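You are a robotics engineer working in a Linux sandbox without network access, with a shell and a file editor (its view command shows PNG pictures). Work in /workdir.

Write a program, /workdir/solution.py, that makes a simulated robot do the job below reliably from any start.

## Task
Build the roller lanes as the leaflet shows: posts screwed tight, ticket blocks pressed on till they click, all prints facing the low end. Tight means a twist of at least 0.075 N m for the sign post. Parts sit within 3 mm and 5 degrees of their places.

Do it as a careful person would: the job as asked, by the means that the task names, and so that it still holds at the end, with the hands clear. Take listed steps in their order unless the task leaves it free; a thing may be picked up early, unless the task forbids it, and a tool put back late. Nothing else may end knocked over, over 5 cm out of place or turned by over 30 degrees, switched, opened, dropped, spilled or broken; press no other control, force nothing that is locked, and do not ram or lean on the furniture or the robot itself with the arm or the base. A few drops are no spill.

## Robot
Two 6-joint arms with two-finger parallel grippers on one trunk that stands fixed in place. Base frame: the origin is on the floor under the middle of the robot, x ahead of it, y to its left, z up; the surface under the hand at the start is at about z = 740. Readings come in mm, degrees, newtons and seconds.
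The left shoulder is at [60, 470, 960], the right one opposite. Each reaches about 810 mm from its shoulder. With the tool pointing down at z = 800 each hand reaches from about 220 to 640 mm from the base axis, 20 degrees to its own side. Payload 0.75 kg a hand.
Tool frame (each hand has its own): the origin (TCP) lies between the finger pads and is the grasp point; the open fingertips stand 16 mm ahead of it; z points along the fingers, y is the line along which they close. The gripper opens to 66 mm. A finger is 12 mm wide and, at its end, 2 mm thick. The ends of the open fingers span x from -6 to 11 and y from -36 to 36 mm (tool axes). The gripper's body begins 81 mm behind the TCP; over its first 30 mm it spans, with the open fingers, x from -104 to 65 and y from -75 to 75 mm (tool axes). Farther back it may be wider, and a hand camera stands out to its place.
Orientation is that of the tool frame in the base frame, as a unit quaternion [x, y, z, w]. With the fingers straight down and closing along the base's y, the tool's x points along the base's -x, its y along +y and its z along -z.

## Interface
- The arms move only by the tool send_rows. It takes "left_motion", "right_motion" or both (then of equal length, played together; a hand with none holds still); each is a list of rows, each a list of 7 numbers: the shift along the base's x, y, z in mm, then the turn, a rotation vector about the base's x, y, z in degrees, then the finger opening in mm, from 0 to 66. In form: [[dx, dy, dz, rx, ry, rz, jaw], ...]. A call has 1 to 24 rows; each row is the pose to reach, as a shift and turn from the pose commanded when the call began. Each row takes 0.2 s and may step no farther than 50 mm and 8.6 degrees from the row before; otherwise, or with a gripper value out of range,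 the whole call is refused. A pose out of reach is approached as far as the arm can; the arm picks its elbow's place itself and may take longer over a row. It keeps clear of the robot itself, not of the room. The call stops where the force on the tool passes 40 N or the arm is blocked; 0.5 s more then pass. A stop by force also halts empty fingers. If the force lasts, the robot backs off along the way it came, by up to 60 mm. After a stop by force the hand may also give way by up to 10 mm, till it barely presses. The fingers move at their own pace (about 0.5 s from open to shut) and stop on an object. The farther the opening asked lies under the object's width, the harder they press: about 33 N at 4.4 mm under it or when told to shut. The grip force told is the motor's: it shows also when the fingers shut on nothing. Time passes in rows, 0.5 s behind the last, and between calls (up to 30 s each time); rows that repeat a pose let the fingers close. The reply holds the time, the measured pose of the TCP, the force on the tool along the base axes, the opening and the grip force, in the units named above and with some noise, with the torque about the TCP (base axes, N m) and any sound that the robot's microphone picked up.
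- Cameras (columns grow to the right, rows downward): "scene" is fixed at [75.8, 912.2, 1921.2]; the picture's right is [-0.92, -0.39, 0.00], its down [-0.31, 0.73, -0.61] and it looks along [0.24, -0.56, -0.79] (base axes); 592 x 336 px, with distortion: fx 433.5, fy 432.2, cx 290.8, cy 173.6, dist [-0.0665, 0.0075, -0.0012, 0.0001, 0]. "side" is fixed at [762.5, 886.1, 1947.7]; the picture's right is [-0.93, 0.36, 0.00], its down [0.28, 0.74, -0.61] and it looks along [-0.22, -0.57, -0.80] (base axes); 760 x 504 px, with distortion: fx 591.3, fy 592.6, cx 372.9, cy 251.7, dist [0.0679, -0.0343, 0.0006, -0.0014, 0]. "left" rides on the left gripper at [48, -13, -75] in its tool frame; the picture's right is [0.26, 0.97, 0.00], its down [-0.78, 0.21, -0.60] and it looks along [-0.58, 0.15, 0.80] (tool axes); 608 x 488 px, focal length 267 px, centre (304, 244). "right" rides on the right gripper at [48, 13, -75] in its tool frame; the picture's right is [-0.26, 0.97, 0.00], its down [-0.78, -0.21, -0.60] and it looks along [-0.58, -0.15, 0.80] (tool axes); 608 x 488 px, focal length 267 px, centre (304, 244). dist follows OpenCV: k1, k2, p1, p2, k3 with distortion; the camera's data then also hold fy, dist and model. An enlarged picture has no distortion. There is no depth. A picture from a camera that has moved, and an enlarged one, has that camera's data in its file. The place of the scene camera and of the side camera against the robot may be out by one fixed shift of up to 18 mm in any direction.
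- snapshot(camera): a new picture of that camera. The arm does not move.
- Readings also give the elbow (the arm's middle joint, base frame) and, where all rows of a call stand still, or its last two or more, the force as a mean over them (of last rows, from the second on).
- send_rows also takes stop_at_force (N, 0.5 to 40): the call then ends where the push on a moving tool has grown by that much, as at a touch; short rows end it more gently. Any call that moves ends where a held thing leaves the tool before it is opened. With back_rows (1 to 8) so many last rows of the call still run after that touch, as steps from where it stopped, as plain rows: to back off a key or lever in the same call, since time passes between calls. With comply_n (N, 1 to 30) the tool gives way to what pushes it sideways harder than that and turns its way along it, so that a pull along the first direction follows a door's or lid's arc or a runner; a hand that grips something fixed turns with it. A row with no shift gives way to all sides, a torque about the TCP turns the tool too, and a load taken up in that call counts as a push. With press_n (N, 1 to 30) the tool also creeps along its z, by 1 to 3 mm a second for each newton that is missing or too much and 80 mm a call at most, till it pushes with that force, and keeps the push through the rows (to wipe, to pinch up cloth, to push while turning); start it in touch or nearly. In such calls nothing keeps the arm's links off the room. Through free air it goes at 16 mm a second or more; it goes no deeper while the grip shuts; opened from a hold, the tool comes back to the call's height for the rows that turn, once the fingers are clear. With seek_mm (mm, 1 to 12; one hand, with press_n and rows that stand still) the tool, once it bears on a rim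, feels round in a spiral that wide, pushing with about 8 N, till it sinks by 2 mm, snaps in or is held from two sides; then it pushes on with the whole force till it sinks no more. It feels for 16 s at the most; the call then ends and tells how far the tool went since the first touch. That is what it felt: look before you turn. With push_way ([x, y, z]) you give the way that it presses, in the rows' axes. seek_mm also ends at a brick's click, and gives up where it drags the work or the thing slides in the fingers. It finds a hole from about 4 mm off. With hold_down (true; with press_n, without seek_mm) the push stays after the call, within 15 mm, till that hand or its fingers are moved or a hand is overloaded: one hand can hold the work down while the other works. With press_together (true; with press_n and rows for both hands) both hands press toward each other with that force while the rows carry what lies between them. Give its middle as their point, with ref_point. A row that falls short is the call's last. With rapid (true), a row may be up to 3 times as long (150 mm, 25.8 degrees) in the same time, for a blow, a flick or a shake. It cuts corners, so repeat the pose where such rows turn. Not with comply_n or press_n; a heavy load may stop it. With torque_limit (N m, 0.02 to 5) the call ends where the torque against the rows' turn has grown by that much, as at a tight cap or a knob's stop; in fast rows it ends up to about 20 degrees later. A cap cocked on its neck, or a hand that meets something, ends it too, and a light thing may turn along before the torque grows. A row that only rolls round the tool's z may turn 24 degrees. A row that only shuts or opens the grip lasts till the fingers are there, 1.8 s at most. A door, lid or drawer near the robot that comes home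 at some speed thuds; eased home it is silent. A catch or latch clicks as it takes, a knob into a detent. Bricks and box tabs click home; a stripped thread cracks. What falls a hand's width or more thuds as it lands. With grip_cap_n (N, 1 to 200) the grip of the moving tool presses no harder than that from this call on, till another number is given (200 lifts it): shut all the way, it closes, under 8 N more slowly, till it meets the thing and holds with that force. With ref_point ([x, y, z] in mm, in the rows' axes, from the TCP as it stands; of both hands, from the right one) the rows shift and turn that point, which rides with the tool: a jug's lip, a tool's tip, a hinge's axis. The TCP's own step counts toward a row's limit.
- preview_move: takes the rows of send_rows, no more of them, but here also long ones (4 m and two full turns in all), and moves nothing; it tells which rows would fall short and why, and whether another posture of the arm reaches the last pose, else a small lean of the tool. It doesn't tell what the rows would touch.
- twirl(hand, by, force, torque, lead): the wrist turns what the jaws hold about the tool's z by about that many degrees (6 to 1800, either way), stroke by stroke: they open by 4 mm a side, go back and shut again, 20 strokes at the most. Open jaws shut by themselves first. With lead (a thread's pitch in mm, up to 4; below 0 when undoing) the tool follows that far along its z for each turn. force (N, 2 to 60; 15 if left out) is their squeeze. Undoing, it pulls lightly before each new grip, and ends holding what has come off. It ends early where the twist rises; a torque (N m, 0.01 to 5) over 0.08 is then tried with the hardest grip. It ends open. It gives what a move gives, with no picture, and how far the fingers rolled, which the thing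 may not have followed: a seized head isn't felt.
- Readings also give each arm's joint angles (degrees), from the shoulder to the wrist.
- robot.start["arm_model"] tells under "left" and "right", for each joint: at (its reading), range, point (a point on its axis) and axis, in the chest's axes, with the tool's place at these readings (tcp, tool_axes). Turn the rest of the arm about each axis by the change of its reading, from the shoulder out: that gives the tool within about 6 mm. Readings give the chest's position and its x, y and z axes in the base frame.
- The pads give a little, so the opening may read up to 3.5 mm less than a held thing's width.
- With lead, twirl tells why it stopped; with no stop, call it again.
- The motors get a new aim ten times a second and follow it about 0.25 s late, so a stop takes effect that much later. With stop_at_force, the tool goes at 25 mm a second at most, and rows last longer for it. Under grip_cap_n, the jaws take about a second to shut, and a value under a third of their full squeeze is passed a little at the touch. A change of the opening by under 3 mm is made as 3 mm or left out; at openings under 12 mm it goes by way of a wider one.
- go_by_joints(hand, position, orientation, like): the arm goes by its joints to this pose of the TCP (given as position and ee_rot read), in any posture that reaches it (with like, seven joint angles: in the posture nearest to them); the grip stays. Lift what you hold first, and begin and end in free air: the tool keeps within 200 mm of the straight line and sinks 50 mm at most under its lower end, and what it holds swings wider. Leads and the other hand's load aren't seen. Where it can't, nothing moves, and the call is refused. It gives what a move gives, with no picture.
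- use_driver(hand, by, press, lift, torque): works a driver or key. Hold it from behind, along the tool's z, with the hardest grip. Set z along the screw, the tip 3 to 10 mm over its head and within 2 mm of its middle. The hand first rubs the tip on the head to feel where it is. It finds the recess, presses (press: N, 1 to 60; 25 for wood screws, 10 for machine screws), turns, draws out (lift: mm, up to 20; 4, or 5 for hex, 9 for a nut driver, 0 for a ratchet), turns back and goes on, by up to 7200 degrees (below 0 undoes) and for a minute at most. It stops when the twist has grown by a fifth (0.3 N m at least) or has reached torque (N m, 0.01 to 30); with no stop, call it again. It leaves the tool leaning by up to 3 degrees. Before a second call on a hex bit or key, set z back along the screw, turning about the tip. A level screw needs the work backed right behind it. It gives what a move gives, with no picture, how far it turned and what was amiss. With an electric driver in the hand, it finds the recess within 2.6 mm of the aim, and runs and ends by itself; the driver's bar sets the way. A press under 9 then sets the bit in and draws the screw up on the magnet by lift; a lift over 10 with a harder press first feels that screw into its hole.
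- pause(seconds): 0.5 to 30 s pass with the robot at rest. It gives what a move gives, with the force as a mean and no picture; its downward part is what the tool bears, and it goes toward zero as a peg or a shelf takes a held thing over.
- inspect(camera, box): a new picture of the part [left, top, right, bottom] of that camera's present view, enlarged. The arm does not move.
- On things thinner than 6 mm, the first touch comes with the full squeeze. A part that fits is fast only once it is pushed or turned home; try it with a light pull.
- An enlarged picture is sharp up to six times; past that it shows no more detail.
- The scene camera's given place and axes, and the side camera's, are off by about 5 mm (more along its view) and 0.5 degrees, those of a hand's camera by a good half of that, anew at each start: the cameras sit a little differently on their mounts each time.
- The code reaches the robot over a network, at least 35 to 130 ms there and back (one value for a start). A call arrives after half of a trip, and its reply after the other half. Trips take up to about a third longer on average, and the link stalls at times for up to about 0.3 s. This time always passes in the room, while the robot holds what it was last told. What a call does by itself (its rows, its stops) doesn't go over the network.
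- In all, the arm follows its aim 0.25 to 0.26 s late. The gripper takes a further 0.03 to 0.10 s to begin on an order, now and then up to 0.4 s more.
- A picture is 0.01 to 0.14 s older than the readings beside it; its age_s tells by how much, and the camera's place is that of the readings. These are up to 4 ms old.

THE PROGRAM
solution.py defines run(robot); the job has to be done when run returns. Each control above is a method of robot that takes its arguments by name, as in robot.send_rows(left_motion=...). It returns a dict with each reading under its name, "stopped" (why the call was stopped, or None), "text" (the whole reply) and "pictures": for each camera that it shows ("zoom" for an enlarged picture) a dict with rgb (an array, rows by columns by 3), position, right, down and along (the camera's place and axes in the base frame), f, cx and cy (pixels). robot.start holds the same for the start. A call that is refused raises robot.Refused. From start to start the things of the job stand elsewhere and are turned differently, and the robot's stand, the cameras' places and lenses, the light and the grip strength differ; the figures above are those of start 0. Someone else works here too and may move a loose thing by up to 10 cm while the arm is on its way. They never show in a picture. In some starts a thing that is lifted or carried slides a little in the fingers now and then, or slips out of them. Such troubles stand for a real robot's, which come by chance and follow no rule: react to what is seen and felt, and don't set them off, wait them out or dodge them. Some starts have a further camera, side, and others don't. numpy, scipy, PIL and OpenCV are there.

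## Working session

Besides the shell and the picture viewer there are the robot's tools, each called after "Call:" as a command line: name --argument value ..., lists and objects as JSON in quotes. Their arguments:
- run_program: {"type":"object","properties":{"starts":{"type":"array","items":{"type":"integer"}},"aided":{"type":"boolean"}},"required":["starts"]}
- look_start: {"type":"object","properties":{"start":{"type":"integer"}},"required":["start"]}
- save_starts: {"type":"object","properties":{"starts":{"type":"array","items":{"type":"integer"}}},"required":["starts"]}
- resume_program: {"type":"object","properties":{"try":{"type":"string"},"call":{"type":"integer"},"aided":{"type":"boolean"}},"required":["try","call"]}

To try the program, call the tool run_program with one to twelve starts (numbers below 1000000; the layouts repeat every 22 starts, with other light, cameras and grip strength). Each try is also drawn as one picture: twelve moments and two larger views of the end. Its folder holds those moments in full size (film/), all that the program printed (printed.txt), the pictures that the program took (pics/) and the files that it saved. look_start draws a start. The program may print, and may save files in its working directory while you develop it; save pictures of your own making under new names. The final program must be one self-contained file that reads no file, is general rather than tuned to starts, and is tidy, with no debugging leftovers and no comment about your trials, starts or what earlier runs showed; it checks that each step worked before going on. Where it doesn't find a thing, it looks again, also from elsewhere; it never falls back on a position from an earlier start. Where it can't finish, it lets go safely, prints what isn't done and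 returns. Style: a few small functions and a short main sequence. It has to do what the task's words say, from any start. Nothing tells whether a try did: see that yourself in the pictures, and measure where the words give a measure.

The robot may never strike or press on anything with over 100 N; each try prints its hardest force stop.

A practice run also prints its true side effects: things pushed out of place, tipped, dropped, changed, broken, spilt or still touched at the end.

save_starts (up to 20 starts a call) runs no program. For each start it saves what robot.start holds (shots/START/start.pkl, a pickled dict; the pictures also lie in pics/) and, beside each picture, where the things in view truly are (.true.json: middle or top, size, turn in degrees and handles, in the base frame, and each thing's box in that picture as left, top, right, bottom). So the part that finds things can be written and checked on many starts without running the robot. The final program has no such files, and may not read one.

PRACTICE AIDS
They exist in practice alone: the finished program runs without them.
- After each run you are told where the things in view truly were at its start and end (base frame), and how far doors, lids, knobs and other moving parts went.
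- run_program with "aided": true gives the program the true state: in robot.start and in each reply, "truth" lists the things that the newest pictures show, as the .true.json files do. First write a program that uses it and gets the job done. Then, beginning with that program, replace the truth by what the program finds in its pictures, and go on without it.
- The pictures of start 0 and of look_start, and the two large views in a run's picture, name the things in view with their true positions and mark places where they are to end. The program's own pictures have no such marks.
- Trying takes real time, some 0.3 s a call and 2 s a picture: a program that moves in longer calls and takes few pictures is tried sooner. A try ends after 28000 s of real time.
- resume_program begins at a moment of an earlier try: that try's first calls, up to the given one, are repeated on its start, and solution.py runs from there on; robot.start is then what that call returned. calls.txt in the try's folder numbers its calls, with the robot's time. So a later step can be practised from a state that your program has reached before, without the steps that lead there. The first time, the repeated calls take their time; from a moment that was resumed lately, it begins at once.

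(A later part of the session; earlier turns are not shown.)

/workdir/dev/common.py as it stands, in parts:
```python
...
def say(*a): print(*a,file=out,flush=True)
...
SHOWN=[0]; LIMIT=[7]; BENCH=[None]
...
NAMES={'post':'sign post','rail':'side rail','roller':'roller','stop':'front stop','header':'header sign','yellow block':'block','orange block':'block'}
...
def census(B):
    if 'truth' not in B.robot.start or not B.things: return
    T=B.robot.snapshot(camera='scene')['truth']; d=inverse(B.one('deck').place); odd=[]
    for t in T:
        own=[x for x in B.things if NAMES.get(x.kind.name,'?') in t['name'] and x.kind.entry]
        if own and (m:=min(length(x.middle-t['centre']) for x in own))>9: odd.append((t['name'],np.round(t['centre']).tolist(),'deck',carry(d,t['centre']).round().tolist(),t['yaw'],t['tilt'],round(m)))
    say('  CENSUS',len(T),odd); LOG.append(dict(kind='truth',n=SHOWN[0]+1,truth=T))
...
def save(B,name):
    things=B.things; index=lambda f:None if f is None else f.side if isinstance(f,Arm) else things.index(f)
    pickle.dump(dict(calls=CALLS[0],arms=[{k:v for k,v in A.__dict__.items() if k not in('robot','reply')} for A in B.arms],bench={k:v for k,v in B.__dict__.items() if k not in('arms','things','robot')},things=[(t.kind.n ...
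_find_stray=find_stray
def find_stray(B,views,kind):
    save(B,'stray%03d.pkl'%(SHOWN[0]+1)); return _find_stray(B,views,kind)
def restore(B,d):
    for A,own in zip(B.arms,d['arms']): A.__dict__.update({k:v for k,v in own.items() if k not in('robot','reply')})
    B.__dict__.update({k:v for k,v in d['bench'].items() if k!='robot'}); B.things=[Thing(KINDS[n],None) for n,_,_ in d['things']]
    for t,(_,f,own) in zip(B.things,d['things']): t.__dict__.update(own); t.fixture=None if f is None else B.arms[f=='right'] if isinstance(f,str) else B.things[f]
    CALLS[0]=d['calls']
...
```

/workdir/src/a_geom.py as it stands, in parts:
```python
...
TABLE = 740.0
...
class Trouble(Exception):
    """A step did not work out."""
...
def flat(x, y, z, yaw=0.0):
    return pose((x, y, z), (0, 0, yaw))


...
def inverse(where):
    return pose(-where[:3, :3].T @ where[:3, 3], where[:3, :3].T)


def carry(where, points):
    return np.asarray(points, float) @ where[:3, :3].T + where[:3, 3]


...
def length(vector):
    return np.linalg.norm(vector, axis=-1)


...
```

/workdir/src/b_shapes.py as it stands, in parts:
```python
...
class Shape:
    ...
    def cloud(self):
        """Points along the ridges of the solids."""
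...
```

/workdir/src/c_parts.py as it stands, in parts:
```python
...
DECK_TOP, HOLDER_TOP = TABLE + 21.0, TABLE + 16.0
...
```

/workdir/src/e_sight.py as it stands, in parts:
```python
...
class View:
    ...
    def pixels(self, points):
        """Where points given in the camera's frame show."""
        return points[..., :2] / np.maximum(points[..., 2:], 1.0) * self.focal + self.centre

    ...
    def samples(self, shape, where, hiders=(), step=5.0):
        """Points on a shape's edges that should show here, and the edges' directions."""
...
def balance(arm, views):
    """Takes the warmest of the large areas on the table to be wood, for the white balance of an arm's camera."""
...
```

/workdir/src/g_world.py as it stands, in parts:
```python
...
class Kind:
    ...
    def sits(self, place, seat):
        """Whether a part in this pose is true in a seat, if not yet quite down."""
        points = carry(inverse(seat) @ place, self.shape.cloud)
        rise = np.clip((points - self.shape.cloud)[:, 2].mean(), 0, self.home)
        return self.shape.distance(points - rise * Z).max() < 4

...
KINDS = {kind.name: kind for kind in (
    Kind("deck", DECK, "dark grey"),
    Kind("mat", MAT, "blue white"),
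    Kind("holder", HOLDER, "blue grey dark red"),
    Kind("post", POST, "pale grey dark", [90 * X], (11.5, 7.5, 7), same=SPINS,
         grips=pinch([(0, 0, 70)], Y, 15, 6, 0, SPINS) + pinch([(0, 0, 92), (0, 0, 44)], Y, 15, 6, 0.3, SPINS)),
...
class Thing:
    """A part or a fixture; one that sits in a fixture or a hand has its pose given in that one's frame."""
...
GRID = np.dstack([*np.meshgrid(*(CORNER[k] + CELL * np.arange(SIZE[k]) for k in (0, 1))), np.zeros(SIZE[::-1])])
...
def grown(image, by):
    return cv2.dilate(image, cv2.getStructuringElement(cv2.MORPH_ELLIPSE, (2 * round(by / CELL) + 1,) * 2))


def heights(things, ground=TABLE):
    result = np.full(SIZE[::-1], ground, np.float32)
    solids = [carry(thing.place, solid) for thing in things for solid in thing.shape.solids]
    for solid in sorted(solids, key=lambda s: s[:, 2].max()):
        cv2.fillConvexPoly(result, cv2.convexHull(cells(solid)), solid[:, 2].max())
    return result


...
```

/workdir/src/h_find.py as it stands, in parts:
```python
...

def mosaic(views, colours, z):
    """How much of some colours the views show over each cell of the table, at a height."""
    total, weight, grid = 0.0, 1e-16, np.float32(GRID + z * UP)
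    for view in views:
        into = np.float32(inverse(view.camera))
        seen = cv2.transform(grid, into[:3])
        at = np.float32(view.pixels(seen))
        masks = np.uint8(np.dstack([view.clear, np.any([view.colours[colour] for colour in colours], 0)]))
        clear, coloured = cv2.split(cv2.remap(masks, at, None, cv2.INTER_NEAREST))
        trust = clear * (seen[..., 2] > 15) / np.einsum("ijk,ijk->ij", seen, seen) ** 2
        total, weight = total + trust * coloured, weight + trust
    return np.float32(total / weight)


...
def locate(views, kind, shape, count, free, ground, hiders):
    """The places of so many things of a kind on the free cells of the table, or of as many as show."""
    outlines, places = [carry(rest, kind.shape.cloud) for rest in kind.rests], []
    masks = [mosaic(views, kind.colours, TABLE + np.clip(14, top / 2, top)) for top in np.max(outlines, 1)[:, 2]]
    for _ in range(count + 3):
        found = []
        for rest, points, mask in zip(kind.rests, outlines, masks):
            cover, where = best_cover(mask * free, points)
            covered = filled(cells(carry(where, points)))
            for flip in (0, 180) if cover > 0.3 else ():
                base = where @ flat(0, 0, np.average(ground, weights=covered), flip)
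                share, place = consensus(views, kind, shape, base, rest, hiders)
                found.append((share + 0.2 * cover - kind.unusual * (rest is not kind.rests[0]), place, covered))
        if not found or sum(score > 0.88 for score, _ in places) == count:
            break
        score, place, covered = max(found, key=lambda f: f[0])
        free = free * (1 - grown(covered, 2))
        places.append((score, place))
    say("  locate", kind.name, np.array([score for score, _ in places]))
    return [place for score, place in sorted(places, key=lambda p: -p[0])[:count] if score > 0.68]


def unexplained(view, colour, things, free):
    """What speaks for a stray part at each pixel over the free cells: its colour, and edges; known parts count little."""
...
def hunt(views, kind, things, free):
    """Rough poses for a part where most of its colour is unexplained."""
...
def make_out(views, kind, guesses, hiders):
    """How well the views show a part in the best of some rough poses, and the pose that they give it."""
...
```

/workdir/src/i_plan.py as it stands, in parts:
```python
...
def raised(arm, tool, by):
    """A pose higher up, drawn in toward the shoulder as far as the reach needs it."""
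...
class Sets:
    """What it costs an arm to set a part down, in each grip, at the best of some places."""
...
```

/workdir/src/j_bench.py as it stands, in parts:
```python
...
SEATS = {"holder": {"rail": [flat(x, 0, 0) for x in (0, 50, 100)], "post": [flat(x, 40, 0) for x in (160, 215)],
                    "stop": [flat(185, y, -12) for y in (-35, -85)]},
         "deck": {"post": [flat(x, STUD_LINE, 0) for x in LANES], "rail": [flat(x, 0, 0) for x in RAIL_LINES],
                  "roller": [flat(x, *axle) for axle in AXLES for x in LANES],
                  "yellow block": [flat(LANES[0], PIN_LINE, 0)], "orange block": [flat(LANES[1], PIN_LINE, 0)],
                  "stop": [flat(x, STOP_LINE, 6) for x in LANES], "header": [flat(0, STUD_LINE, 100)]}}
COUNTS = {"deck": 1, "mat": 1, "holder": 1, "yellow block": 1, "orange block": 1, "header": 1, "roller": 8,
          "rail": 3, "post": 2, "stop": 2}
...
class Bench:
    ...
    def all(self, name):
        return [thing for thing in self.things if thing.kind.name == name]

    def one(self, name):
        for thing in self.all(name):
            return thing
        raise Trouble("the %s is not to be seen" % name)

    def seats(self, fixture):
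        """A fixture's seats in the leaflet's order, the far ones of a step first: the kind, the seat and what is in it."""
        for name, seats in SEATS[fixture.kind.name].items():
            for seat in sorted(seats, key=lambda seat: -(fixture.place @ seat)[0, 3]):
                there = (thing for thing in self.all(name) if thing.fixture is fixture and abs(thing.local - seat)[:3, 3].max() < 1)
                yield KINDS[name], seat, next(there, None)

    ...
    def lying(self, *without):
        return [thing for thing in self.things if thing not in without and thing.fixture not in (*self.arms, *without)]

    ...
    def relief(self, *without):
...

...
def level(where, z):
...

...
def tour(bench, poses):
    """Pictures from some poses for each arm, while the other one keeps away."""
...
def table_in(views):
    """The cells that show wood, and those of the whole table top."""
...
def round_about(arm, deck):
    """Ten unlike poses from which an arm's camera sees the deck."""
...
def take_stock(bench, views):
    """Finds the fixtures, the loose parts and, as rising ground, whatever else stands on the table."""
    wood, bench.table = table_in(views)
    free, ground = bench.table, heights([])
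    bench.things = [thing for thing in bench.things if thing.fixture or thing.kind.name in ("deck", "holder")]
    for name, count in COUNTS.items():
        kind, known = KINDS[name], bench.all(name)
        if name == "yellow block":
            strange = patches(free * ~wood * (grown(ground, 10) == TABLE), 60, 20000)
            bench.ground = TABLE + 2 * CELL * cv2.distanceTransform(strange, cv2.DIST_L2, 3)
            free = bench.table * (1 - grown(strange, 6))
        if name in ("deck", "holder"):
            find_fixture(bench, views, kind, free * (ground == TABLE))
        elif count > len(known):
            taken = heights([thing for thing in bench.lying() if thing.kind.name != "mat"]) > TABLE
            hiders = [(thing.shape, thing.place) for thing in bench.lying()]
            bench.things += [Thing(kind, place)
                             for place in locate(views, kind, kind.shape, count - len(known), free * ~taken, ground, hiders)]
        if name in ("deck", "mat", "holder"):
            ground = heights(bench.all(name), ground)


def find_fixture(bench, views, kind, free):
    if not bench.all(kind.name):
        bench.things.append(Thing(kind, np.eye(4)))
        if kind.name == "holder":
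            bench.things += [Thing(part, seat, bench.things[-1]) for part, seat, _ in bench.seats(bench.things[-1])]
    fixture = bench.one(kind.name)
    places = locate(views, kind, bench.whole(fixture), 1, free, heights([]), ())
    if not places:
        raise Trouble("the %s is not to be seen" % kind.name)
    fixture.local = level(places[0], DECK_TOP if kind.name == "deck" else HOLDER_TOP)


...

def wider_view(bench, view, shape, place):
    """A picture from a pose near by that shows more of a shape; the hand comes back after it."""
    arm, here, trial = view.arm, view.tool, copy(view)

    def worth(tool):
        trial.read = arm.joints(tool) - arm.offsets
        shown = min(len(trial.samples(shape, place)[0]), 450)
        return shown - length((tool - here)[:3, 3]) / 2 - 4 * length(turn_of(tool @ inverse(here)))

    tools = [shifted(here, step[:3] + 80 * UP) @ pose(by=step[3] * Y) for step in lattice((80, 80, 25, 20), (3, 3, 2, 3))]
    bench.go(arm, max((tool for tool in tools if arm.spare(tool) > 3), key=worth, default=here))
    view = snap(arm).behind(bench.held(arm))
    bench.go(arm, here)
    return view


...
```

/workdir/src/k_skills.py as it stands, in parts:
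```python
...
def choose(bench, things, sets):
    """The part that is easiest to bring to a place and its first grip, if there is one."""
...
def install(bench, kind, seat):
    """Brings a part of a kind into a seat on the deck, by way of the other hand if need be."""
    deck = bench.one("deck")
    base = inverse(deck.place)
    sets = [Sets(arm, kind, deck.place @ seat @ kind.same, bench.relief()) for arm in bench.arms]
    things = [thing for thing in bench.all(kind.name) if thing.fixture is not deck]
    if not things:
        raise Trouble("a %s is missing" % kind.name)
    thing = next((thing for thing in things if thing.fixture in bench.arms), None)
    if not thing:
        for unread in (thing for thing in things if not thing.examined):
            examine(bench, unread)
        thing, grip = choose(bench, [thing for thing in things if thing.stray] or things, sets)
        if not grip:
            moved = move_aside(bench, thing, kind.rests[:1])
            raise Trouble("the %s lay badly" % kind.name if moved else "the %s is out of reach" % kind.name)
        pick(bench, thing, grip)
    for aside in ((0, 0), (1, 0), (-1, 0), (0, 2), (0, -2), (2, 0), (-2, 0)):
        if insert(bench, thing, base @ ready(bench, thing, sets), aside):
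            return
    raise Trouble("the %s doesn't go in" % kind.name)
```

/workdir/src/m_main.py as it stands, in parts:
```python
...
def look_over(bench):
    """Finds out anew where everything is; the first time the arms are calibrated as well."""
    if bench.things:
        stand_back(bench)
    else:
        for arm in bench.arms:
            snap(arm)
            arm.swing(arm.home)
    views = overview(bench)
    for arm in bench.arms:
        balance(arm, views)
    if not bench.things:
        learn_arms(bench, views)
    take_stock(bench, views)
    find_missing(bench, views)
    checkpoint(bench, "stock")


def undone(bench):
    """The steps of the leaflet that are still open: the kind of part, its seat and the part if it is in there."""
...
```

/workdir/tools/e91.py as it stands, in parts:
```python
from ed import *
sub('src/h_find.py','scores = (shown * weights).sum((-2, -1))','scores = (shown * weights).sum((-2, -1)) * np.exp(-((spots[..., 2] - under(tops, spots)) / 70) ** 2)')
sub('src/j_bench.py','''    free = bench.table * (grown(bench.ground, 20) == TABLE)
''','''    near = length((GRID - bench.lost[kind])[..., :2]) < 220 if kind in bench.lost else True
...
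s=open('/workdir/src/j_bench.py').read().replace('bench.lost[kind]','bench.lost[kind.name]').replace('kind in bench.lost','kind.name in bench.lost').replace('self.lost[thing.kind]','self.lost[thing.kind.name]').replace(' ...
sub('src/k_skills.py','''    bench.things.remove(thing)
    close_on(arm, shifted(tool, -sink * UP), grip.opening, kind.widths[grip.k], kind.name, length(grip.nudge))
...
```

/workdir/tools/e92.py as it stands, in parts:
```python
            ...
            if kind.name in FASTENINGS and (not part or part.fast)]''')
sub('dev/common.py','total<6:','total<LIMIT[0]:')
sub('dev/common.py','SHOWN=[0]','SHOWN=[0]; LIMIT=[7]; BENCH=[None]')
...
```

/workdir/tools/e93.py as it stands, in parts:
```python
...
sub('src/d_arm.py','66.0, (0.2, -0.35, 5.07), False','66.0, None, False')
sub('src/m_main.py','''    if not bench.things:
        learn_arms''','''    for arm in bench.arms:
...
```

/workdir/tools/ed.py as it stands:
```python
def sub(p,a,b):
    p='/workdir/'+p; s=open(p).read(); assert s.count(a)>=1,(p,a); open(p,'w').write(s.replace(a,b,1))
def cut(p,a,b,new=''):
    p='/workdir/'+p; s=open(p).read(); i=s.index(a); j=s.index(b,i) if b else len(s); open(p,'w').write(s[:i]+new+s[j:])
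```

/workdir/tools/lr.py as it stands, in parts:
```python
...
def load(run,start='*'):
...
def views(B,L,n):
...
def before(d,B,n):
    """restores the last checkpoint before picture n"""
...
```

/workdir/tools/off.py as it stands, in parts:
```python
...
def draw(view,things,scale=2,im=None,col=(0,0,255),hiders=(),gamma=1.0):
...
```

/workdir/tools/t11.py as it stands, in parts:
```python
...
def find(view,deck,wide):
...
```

View /workdir/tmp/m.jpg

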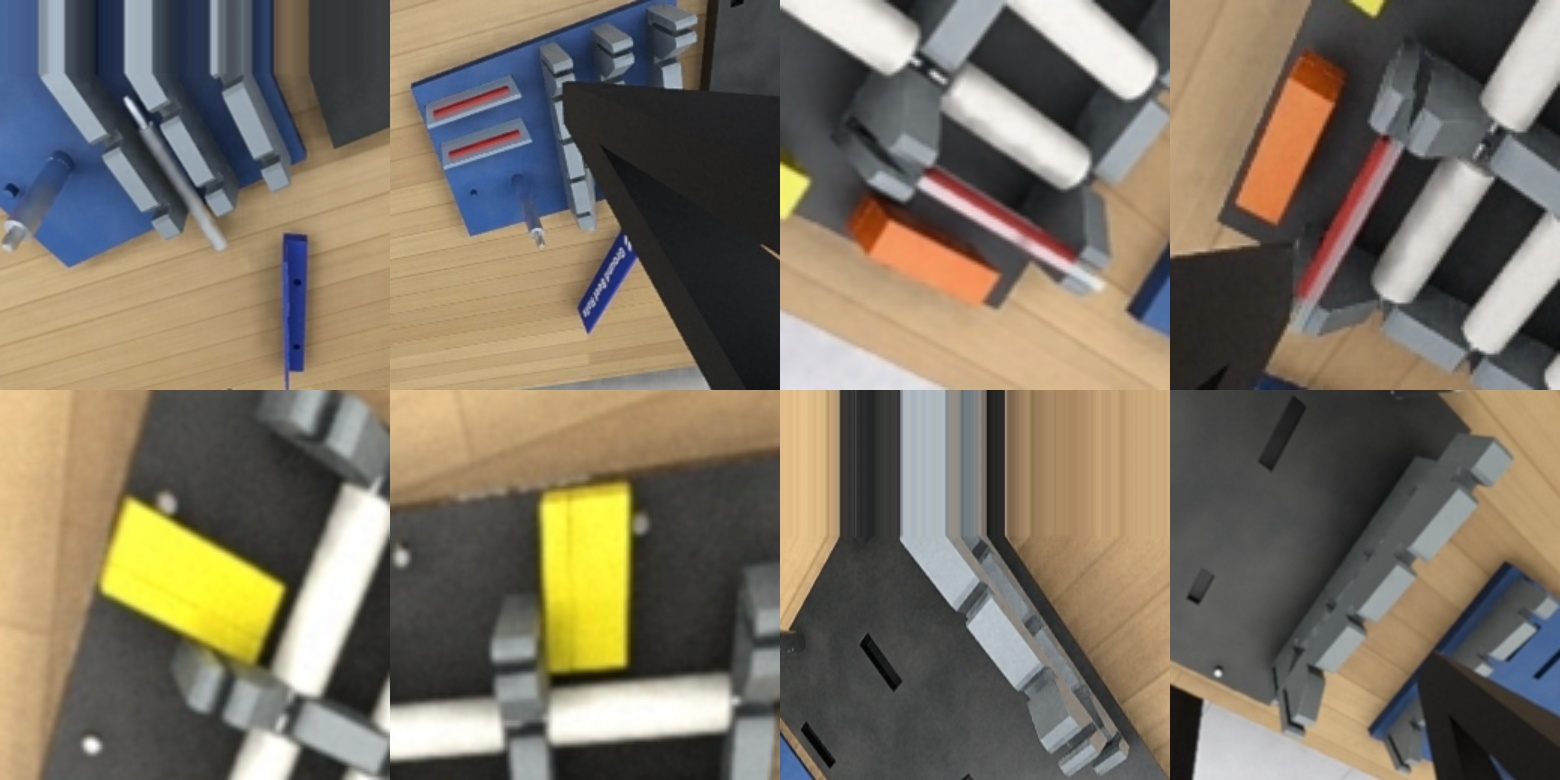

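```bash
cd /workdir/tools && cat > e94.py <<'EOF'
from ed import *
sub('src/h_find.py','"""The places of so many things of a kind on the free cells of the table, or of as many as show."""','"""Scores and places for so many things of a kind on the free cells of the table, or for as many as show."""')
sub('src/h_find.py','sum(score > 0.88 for','sum(score > SURE for')
sub('src/h_find.py','return [place for score, place in sorted(places, key=lambda p: -p[0])[:count] if score > 0.68]','return [(score, place) for score, place in sorted(places, key=lambda p: -p[0])[:count] if score > LIKELY]')
sub('src/h_find.py','def mosaic(','SURE, LIKELY = 0.9, 0.66\n\n\ndef mosaic(')
sub('src/j_bench.py','''whatever else stands on the table."""
    wood, bench.table = table_in(views)
    free, ground = bench.table, heights([])''','''whatever else stands on the table.

    It gives the finds that are in doubt.
    """
    wood, bench.table = table_in(views)
    free, ground, doubtful = bench.table, heights([]), []''')
sub('src/j_bench.py','''            bench.things += [Thing(kind, place)
                             for place in locate(views, kind, kind.shape, count - len(known), free * ~taken, ground, hiders)]
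''','''            for score, place in locate(views, kind, kind.shape, count - len(known), free * ~taken, ground, hiders):
                (doubtful if score < SURE and kind.entry else bench.things).append(Thing(kind, place))
''')
sub('src/j_bench.py','''            ground = heights(bench.all(name), ground)
''','''            ground = heights(bench.all(name), ground)
    return doubtful
''')
sub('src/j_bench.py','level(places[0], DECK_TOP','level(places[0][1], DECK_TOP')
cut('src/j_bench.py','def find_stray(','def wider_view','''def find_stray(bench, views, kind, doubtful, near):
    """Looks for a missing part among doubtful finds, in the empty seats and on top of the things near by."""
    things, free = bench.lying(), bench.table * (grown(bench.ground, 30) == TABLE) * near
    hiders = [(thing.shape, thing.place) for thing in things]
    homes = [Thing(kind, seat, fixture) for fixture in map(bench.one, SEATS)
             for part, seat, there in bench.seats(fixture) if part is kind and not there]
    homes += [thing for thing in doubtful if thing.kind is kind and thing not in things]
    found = [make_out(views, kind, [thing.place], hiders) for thing in homes]
    for _ in range(2):
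        if guesses := hunt(views, kind, things, free):
            found.append(make_out(views, kind, guesses, hiders))
            things.append(Thing(kind, found[-1][1]))
    score, place = max(found, key=lambda find: find[0], default=(0, np.eye(4)))
    say("  stray", kind.name, "%.2f" % score, carry(place, kind.middle), np.array([score for score, _ in found]))
    show(sorted(views, key=lambda view: len(view.samples(kind.shape, place, hiders)[0]))[-2:], [(kind.shape, place)], hiders)
    if score > LIKELY:
        bench.things.append(next((home for home in homes if kind.sits(place, home.place)), Thing(kind, place, stray=True)))


def find_missing(bench, views, doubtful):
    """Looks for missing parts from all sides: first round where they were last seen, then everywhere."""
    for name, count in COUNTS.items():
        if KINDS[name].entry and count > len(bench.all(name)):
            lost = bench.lost.get(name) if bench.troubles < 3 else None
            spot = flat(*(bench.one("deck").middle if lost is None else lost)[:2], DECK_TOP)
            more = tour(bench, lambda arm: [raised(arm, tool, 70) for tool in round_about(arm, spot)[::2]])
            near = lost is None or length((GRID - lost)[..., :2]) < 220
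            for _ in range(count - len(bench.all(name))):
                find_stray(bench, views + more, KINDS[name], doubtful, near)


''')
sub('src/m_main.py','''    take_stock(bench, views)
    find_missing(bench, views)
''','''    find_missing(bench, views, take_stock(bench, views))
''')
cut('src/k_skills.py','    sets = [Sets(arm, kind, deck.place @ seat','    thing = next((thing for thing in things if thing.fixture in','''    things = [thing for thing in bench.all(kind.name) if thing.fixture is not deck]
    if not things:
        raise Trouble("a %s is missing" % kind.name)
    strays = [thing for thing in things if thing.stray]
    sets = [Sets(arm, kind, deck.place @ seat @ kind.same, bench.relief(*strays)) for arm in bench.arms]
''')
sub('src/k_skills.py','choose(bench, [thing for thing in things if thing.stray] or things, sets)','choose(bench, strays or things, sets)')
sub('dev/common.py',"""def find_stray(B,views,kind):
    save(B,'stray%03d.pkl'%(SHOWN[0]+1)); return _find_stray(B,views,kind)""","""def find_stray(B,*a):
    save(B,'stray%03d.pkl'%(SHOWN[0]+1)); return _find_stray(B,*a)""")
sub('dev/common.py',"own=[x for x in B.things if NAMES.get(x.kind.name,'?') in t['name'] and x.kind.entry]\n        if own and (m:=min(length(x.middle-t['centre']) for x in own))>9: odd.append((t['name'],np.round(t['centre']).tolist(),'deck',carry(d,t['centre']).round().tolist(),t['yaw'],t['tilt'],round(m)))","own=[x for x in B.things if NAMES.get(x.kind.name,'?') in t['name'] and x.kind.entry]\n        if own and (m:=min(length(x.middle-t['centre']) for x in own))>14: odd.append('%s %d,%d,%d (deck %d,%d,%d) yaw %d tilt %d off %d'%(t['name'],*t['centre'],*carry(d,t['centre']),t['yaw'],t['tilt'],m))")
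EOF
python3 e94.py; cat > t65.py <<'EOF'
"""replay stock + stray search: run:start:picture:kind:x:y"""
from lr import *
import off
off.say=lambda *a:print(*a) if a[0].strip() in('stray','hunt') or a[1]==name else None
ims=[]
def show(vs,things,hiders=()):
    for v in vs:
        c=v.pixels(carry(inverse(v.camera)@things[0][1],things[0][0].cloud.mean(0))); im=draw(v,things,2); ims.append(cv2.getRectSubPix(im,(380,380),tuple(map(float,2*c))))
off.show=show
for case in sys.argv[2:]:
    run,s,n,name,x,y=case.split(':'); name=name.replace('_',' '); n=int(n); d,B,L=load(int(run),s); print('==',case); t=time.time()
    f=glob.glob(d+'/stray%03d.pkl'%n)
    restore(B,f[0]) if f else before(d,B,n)
    V=views(B,L,n); V=V[:22 if f else 12]
    for a in B.arms: balance(a,V[:12])
    doubt=take_stock(B,V[:12])
    if len(B.all(name))<COUNTS[name]: find_stray(B,V,KINDS[name],doubt,length((GRID-(float(x),float(y),0))[...,:2])<220)
    t_=B.all(name)[-1]; print('  ->',len(B.all(name)),t_.middle,'stray' if t_.stray else t_.fixture and t_.fixture.kind.name,'%.0fs'%(time.time()-t))
    if t_.stray:
        deck=B.one('deck'); k,seat,_=[u for u in undone(B) if u[0].name==name][0]; sets=[Sets(a,k,deck.place@seat@k.same,B.relief(t_)) for a in B.arms]
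        off.say=print; print('  grip',choose(B,[t_],sets)[1] is not None,flush=True); off.say=lambda *a:print(*a) if a[0].strip() in('stray','hunt') or a[1]==name else None
if ims: cv2.imwrite('../tmp/%s.jpg'%sys.argv[1],np.hstack(ims))
EOF
for s in 22 23 28; do awk '/DROP/{d=$0} /== call.*stock/{if(d)f=1} f&&/\[s[0-9]+\]/{print FILENAME,d,$1; f=0; d=""}' ../runs/033_start$s/out.txt | cut -c1-130; done
```

```text
../runs/033_start22/out.txt DROP roller [458.44 610.05 786.21] deck [ -7.29 548.46  25.21] [s004]
../runs/033_start22/out.txt DROP roller [497.91 100.96 915.32] deck [ 33.74  34.37 154.32] [s061]
../runs/033_start23/out.txt DROP roller [ 464.49 -140.68  867.84] deck [  8.77 -42.16 106.84] [s037]
../runs/033_start28/out.txt DROP rail [ 462.79 -118.21  826.72] deck [95.07  0.37 65.72] [s030]
../runs/033_start28/out.txt DROP yellow block [422.19  78.03 934.92] deck [-102.78  -28.8   173.92] [s093]
../runs/033_start28/out.txt DROP stop [364.32 -78.13 872.49] deck [ 49.18 -96.11 111.49] [s115]
```

```bash
cd /workdir/tools && export OMP_NUM_THREADS=1; (python3 t65.py a 33:22:61:roller:498:101 33:23:37:roller:464:-140 33:30:10:post:566:-295 33:28:114:stop:364:-78 > ../tmp/a.txt 2>&1 & python3 t65.py b 33:36:24:rail:385:-119 33:32:40:rail:452:-15 33:36:91:yellow_block:357:40 33:28:129:stop:474:517 > ../tmp/b.txt 2>&1; wait); cat ../tmp/a.txt ../tmp/b.txt | cut -c1-170; python3 -c "
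import cv2,numpy as np
a,b=[cv2.imread('/workdir/tmp/%s.jpg'%k) for k in 'ab']; w=max(a.shape[1],b.shape[1]); p=lambda x:np.pad(x,((0,0),(0,w-x.shape[1]),(0,0)))
cv2.imwrite('/workdir/tmp/m.jpg',cv2.resize(np.vstack([p(a),p(b)]),None,fx=.55,fy=.55))"
```

```text
== 33:22:61:roller:498:101
  locate roller [0.94 0.99 0.97 1.02 0.99 0.64 0.7  0.71]
  hunt roller 1.71 [501.89 102.63 796.59]
  hunt roller 0.16 [508.46  60.96 822.85]
  stray roller 0.79 [503.43 101.62 793.2 ] [0.56 0.42 0.33 0.31 0.39 0.39 0.7  0.79]
  -> 8 [503.43 101.62 793.2 ] stray 32s
plan roller [503.43 101.62 793.2 ] 3.3 left [0 0] [   6.92   -6.04    3.49   20.46 -132.27  -76.37]
  grip True
== 33:23:37:roller:464:-140
  locate roller [1.07 1.03 1.04 1.05 1.01 0.97 0.94 0.77 0.88]
  hunt roller 1.70 [436.54 -83.55 779.11]
  hunt roller 0.14 [486.28  76.67 779.76]
  stray roller 0.83 [438.05 -81.65 772.37] [0.35 0.41 0.31 0.46 0.25 0.45 0.35 0.46 0.66 0.83]
  -> 8 [438.05 -81.65 772.37] stray 31s
plan roller [438.05 -81.65 772.37] 3.2 right [-15  -8] [ 17.28   6.18  10.71 149.5    3.5   13.08]
  grip True
== 33:30:10:post:566:-295
  locate post [0.6  0.6  0.58 0.6 ]
  hunt post 1.66 [ 568.33 -288.83  775.19]
  hunt post 0.54 [ 516.01 -264.58  818.67]
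  stray post 0.76 [535.46  -5.78 820.95] [0.24 0.19 0.76 0.75 0.58]
  -> 2 [535.46  -5.78 820.95] stray 36s
plan post [535.46  -5.78 820.95] 1.8 right [0 0] [   0.59   -0.59   76.45 -151.23   62.64   40.52]
  grip True
== 33:28:114:stop:364:-78
  locate stop []
  hunt stop 1.43 [368.8  -82.86 797.17]
  hunt stop 0.52 [366.08 -70.2  825.03]
  stray stop 0.91 [366.77 -79.93 799.92] [0.57 0.91 0.38 0.78 0.65]
  -> 2 [366.77 -79.93 799.92] stray 34s
plan stop [366.77 -79.93 799.92] 0.4 right [0 0] [  -2.5    0.    49.  -180.     0.     0. ]
  grip True
== 33:36:24:rail:385:-119
  locate rail []
  hunt rail 4.65 [360.62 -98.29 785.54]
  hunt rail 1.87 [ 385.75 -108.5   830.6 ]
  stray rail 0.40 [346.03 -87.5  781.62] [0.31 0.38 0.17 0.4  0.4  0.39]
  -> 2 [ 390.44 -225.78  783.75] holder 44s
== 33:32:40:rail:452:-15
  locate rail []
  hunt rail 4.58 [491.21 -22.01 817.49]
  hunt rail 0.57 [535.94  -2.67 871.58]
  stray rail 0.47 [504.16  -9.28 866.15] [0.24 0.22 0.17 0.3  0.46 0.47]
  -> 2 [443.53 -20.21 788.75] deck 42s
== 33:36:91:yellow_block:357:40
  locate yellow block []
  hunt yellow block 7.58 [363.99  34.26 778.21]
  hunt yellow block 0.93 [373.63  29.3  803.77]
  stray yellow block 0.85 [367.52  34.32 771.52] [0.46 0.85 0.5 ]
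  -> 1 [367.52  34.32 771.52] stray 37s
  grip False
== 33:28:129:stop:474:517
  locate stop []
  hunt stop 0.53 [490.44 469.69 771.03]
  hunt stop 0.15 [489.5  507.08 756.89]
  stray stop 0.84 [480.97 510.21 744.72] [0.68 0.28 0.41 0.84]
  -> 2 [480.97 510.21 744.72] stray 29s
Traceback (most recent call last):
  File "/workdir/tools/t65.py", line 21, in <module>
    off.say=print; print('  grip',choose(B,[t_],sets)[1] is not None,flush=True); off.say=lambda *a:print(*a) if a[0].strip() in('stray','hunt') or a[1]==name else None
                                  ~~~~~~^^^^^^^^^^^^^
  File "/workdir/src/k_skills.py", line 205, in choose
    cost, grip = plan(Takes(onward.arm, thing, bench.relief(thing), nudged), onward, best[0])
                 ~~~~^^^^^^^^^^^^^^^^^^^^^^^^^^^^^^^^^^^^^^^^^^^^^^^^^^^^^^^^^^^^^^^^^^^^^^^^
  File "/workdir/src/i_plan.py", line 149, in plan
    grip = take.grip(n, k) if take.costs[n, k] + onward.least[k] < best[0] else None
           ~~~~~~~~~^^^^^^
  File "/workdir/src/i_plan.py", line 67, in grip
    and (not n or self.swings(tool, opening, k, nudge))):
                  ~~~~~~~~~~~^^^^^^^^^^^^^^^^^^^^^^^^^
  File "/workdir/src/i_plan.py", line 74, in swings
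    return self.relief.room(swung[swung[:, 2] > TABLE + 12], 2) > -8 and apart(hand(opening), tool, kind.shape, place) > 1.4
           ~~~~~~~~~~~~~~~~^^^^^^^^^^^^^^^^^^^^^^^^^^^^^^^^^^^^
  File "/workdir/src/g_world.py", line 155, in room
    return min([above.min()] + [shape.distance(carry(inverse(at), points)).min() for shape, at in self.aloft])
                ~~~~~~~~~^^
ValueError: zero-size array to reduction operation minimum which has no identity[ WARN:0@0.015] global loadsave.cpp:275 findDecoder imread_('/workdir/tmp/b.jpg'): can't open/read file: check file path/integrity
Traceback (most recent call last):
  File "<string>", line 3, in <module>
    a,b=[cv2.imread('/workdir/tmp/%s.jpg'%k) for k in 'ab']; w=max(a.shape[1],b.shape[1]); p=lambda x:np.pad(x,((0,0),(0,w-x.shape[1]),(0,0)))
                                                                              ^^^^^^^
AttributeError: 'NoneType' object has no attribute 'shape'
```

View /workdir/tmp/m.jpg

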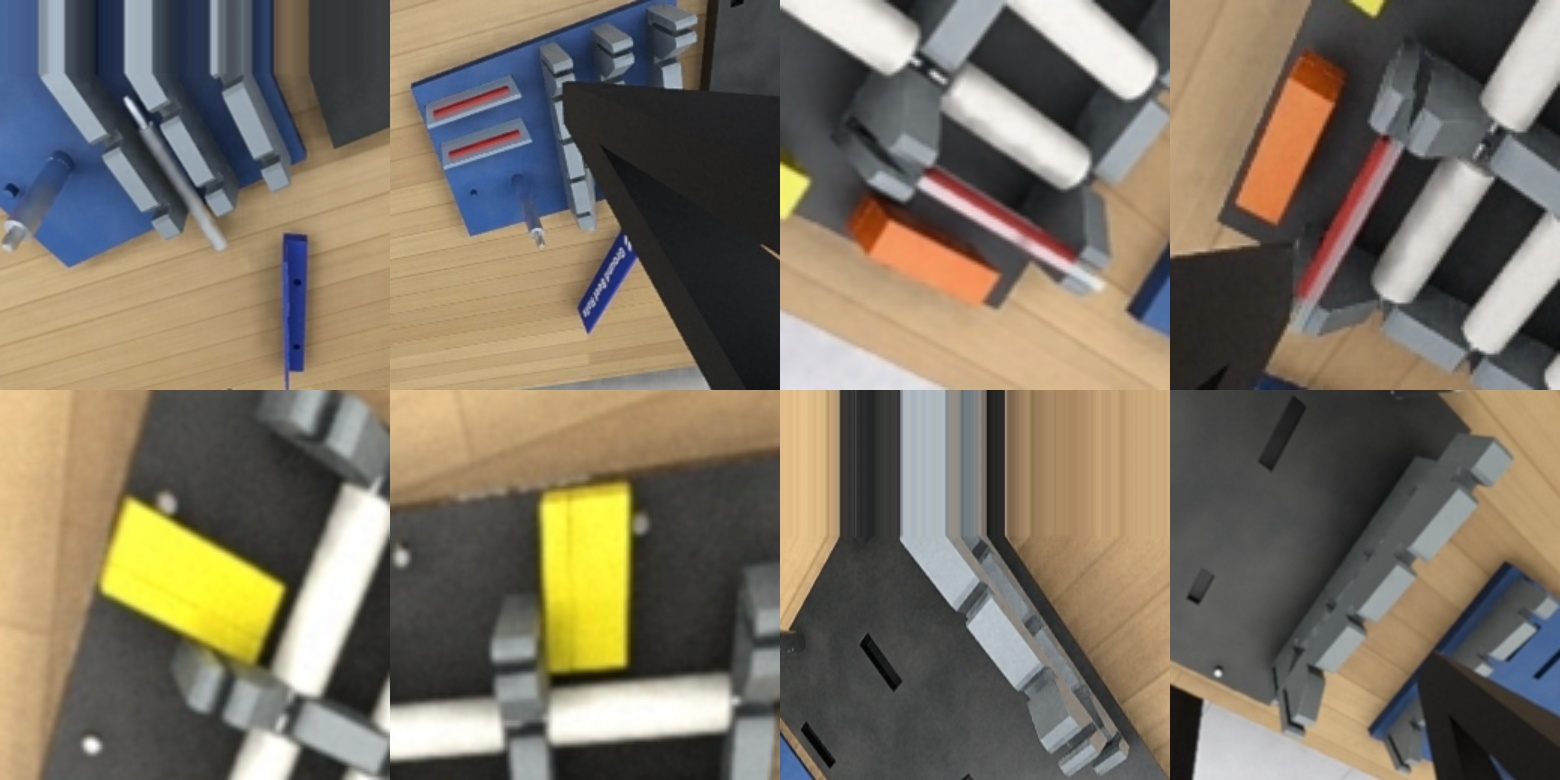

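```bash
cd /workdir/tools && python3 - <<'EOF'
from ed import *
sub('src/g_world.py','[above.min()]','[above.min(initial=np.inf)]')
EOF
cat > t66.py <<'EOF'
from lr import *
import off
d,B,L=load(33,36); restore(B,d+'/stray024.pkl'); V=views(B,L,24)[:22]
for a in B.arms: balance(a,V[:12])
kind=KINDS['rail']; things=B.lying(); free=B.table*(grown(B.ground,30)==TABLE)*(length((GRID-(385,-119,0))[...,:2])<220)
print([(t['centre'],t['yaw'],t['tilt']) for e in L if e['kind']=='truth' and e['n']==25 for t in e['truth'] if 'rail' in t['name']])
_b=breed; R=[]
def breed(*a):
    f=_b(*a); R.append(f); print([('%.1f'%s,p[:3,3].round().tolist(),p[2,:3].round(1).tolist()) for s,p in f[:4]]); return f
off.breed=breed
P=hunt(V,kind,things,free); ims=[]
for v in sorted(V,key=lambda v:-len(v.samples(kind.shape,P[0])[0]))[:8:2]:
    m=unexplained(v,'pale',things,free); im=v.rgb[:,:,::-1].copy(); im[m[...,0]>.5]=im[m[...,0]>.5]*(1,.75,1); im[m[...,0]==0]=im[m[...,0]==0]*.6
    c=v.pixels(carry(inverse(v.camera)@P[0],kind.middle)); im=draw(v,[(kind.shape,P[0])],1,im=im); ims.append(cv2.resize(cv2.getRectSubPix(im,(260,260),tuple(map(float,c))),None,fx=1.5,fy=1.5))
cv2.imwrite('../tmp/m.jpg',np.hstack(ims))
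EOF
python3 t66.py
```

```text
[([392.0, -222.0, 778.0], -63.0, 0), ([390.0, -116.0, 808.0], -128.0, 12), ([438.0, -311.0, 778.0], -63.0, 0), ([392.0, -222.0, 778.0], -63.0, 0), ([390.0, -116.0, 808.0], -128.0, 12), ([438.0, -311.0, 778.0], -63.0, 0)]
[('4.6', [361.0, -98.0, 786.0], [0.3, -0.1, -1.0]), ('4.5', [347.0, -94.0, 777.0], [0.4, -0.2, -0.9]), ('4.5', [354.0, -90.0, 775.0], [0.1, -0.0, -1.0]), ('4.4', [354.0, -89.0, 786.0], [0.3, -0.2, -0.9])]
[('8.6', [346.0, -86.0, 777.0], [-0.1, -0.2, -1.0]), ('8.4', [352.0, -91.0, 774.0], [-0.1, -0.2, -1.0]), ('8.4', [351.0, -91.0, 775.0], [-0.2, -0.2, -1.0]), ('8.4', [351.0, -86.0, 780.0], [-0.2, -0.2, -1.0])]
[('17.2', [347.0, -86.0, 774.0], [-0.1, -0.2, -1.0]), ('16.5', [342.0, -91.0, 777.0], [0.4, -0.1, -0.9]), ('16.3', [348.0, -81.0, 773.0], [-0.4, -0.0, -0.9]), ('15.5', [339.0, -86.0, 776.0], [0.6, -0.1, -0.8])]
```

View /workdir/tmp/m.jpg

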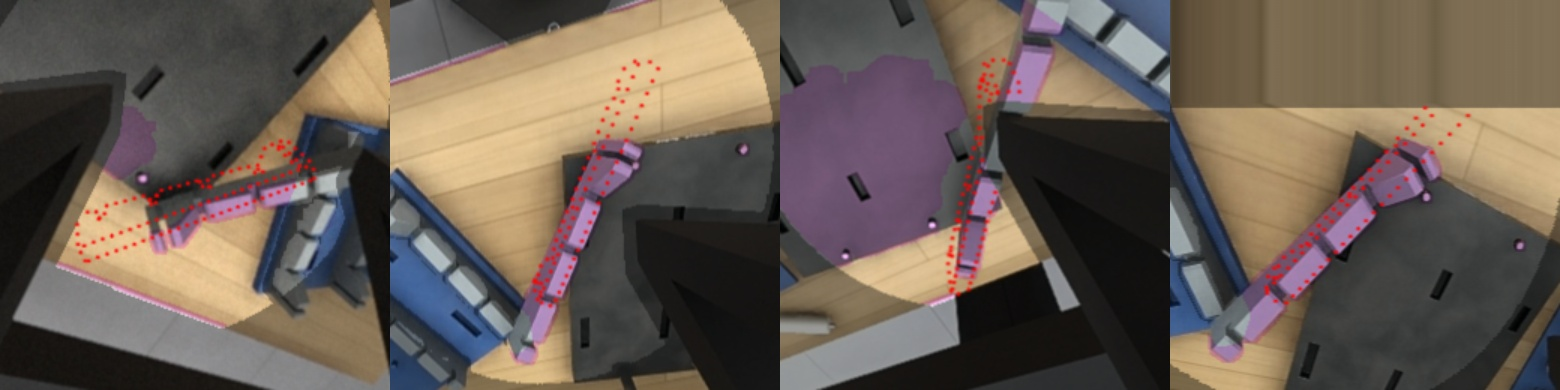

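```bash
cd /workdir && wc -l src/*.py dev/*.py && cat build.sh && cat tools/dryall.sh && cat src/m_main.py
```

```text
   102 src/a_geom.py
    97 src/b_shapes.py
    41 src/c_parts.py
   218 src/d_arm.py
   198 src/e_sight.py
    27 src/f_calib.py
   159 src/g_world.py
   180 src/h_find.py
   167 src/i_plan.py
   291 src/j_bench.py
   251 src/k_skills.py
   232 src/l_fasten.py
    83 src/m_main.py
    47 dev/base0.py
    84 dev/base1.py
    15 dev/chaos.py
   101 dev/common.py
    27 dev/e1.py
    18 dev/e10.py
    14 dev/e11.py
    11 dev/e12.py
     6 dev/e13.py
    25 dev/e14.py
     5 dev/e15.py
    13 dev/e16.py
    39 dev/e2.py
    37 dev/e3.py
    18 dev/e4.py
    25 dev/e5.py
    19 dev/e6.py
    21 dev/e7.py
    13 dev/e8.py
    13 dev/e9.py
  2597 total
#!/bin/bash
cd /workdir
cat src/*.py "$@" > solution.py
python3 -m py_compile solution.py && rm -rf __pycache__
#!/bin/bash
cd /workdir/tools
A=(); B=(); i=0; for s in ${@:-$(seq 0 19)}; do if ((i%2)); then B+=($s); else A+=($s); fi; i=$((i+1)); done
(OMP_NUM_THREADS=1 OPENBLAS_NUM_THREADS=1 timeout 560 python3 dry.py ${A[@]} > ../tmp/dry_a.txt 2>&1 & OMP_NUM_THREADS=1 OPENBLAS_NUM_THREADS=1 timeout 560 python3 dry.py ${B[@]} > ../tmp/dry_b.txt 2>&1; wait)
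cat ../tmp/dry_a.txt ../tmp/dry_b.txt | grep -v '^spot' | cut -c1-220


# ---------------------------------------------------------------- the job

def stand_back(bench):
    """Frees both hands from whatever they were doing; a part that is still held stays in the hand."""
    for arm in sorted(bench.arms, key=lambda arm: bool(bench.held(arm))):
        with suppress(Trouble):
            arm.mishaps.append(arm.tool)
            arm.relax()
            if bench.held(arm) and arm.width < 1.2:
                bench.forget(bench.held(arm))
            if bench.held(arm):
                arm.line(raised(arm, arm.tool, 40), pace=6)
            elif length(arm.miss(arm.home)) > 30:
                arm.grip(min(arm.width + 12, 66) if arm.jaw == 0 else arm.jaw)
                withdraw(arm)
    for arm in bench.arms:
        if bench.held(arm) and bench.troubles > 1:
            get_rid_of(bench, bench.held(arm))
        bench.park(arm)
        arm.grip(0 if bench.held(arm) else 66)


def look_over(bench):
    """Finds out anew where everything is; the first time the arms are calibrated as well."""
    if bench.things:
        stand_back(bench)
    else:
        for arm in bench.arms:
            snap(arm)
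            arm.swing(arm.home)
    views = overview(bench)
    for arm in bench.arms:
        balance(arm, views)
    if not bench.things:
        learn_arms(bench, views)
    find_missing(bench, views, take_stock(bench, views))
    checkpoint(bench, "stock")


def undone(bench):
    """The steps of the leaflet that are still open: the kind of part, its seat and the part if it is in there."""
    return [(kind, seat, part) for kind, seat, part in bench.seats(bench.one("deck"))
            if not part or (kind.name in FASTENINGS and not part.fast)]


def build(bench):
    if undone(bench) and not any(map(bench.held, bench.arms)):
        make_room(bench, undone(bench)[0][0])
        checkpoint(bench, "deck")
    while steps := undone(bench):
        kind, seat, part = steps[0]
        if part:
            FASTENINGS[kind.name](bench, part)
        else:
            install(bench, kind, seat)
        if part and not part.fast:
            raise Trouble("the %s isn't fast" % kind.name)
        bench.troubles = 0
        checkpoint(bench, kind.name)
    for arm in bench.arms:
        bench.park(arm)


def give_up(bench):
    """Lays down what is held, takes the hands away and tells what is left to do."""
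    with suppress(Trouble, bench.robot.Refused):
        stand_back(bench)
    steps = undone(bench) if bench.all("deck") else []
    print("Not done:", ", ".join(("fasten " if part else "set ") + kind.name for kind, _, part in steps) or "the last check")


def run(robot):
    bench = Bench(robot)
    while bench.troubles < 5:
        try:
            look_over(bench)
            return build(bench)
        except (Trouble, robot.Refused) as trouble:
            print("Trouble:", trouble)
            bench.troubles += 1
    give_up(bench)
```

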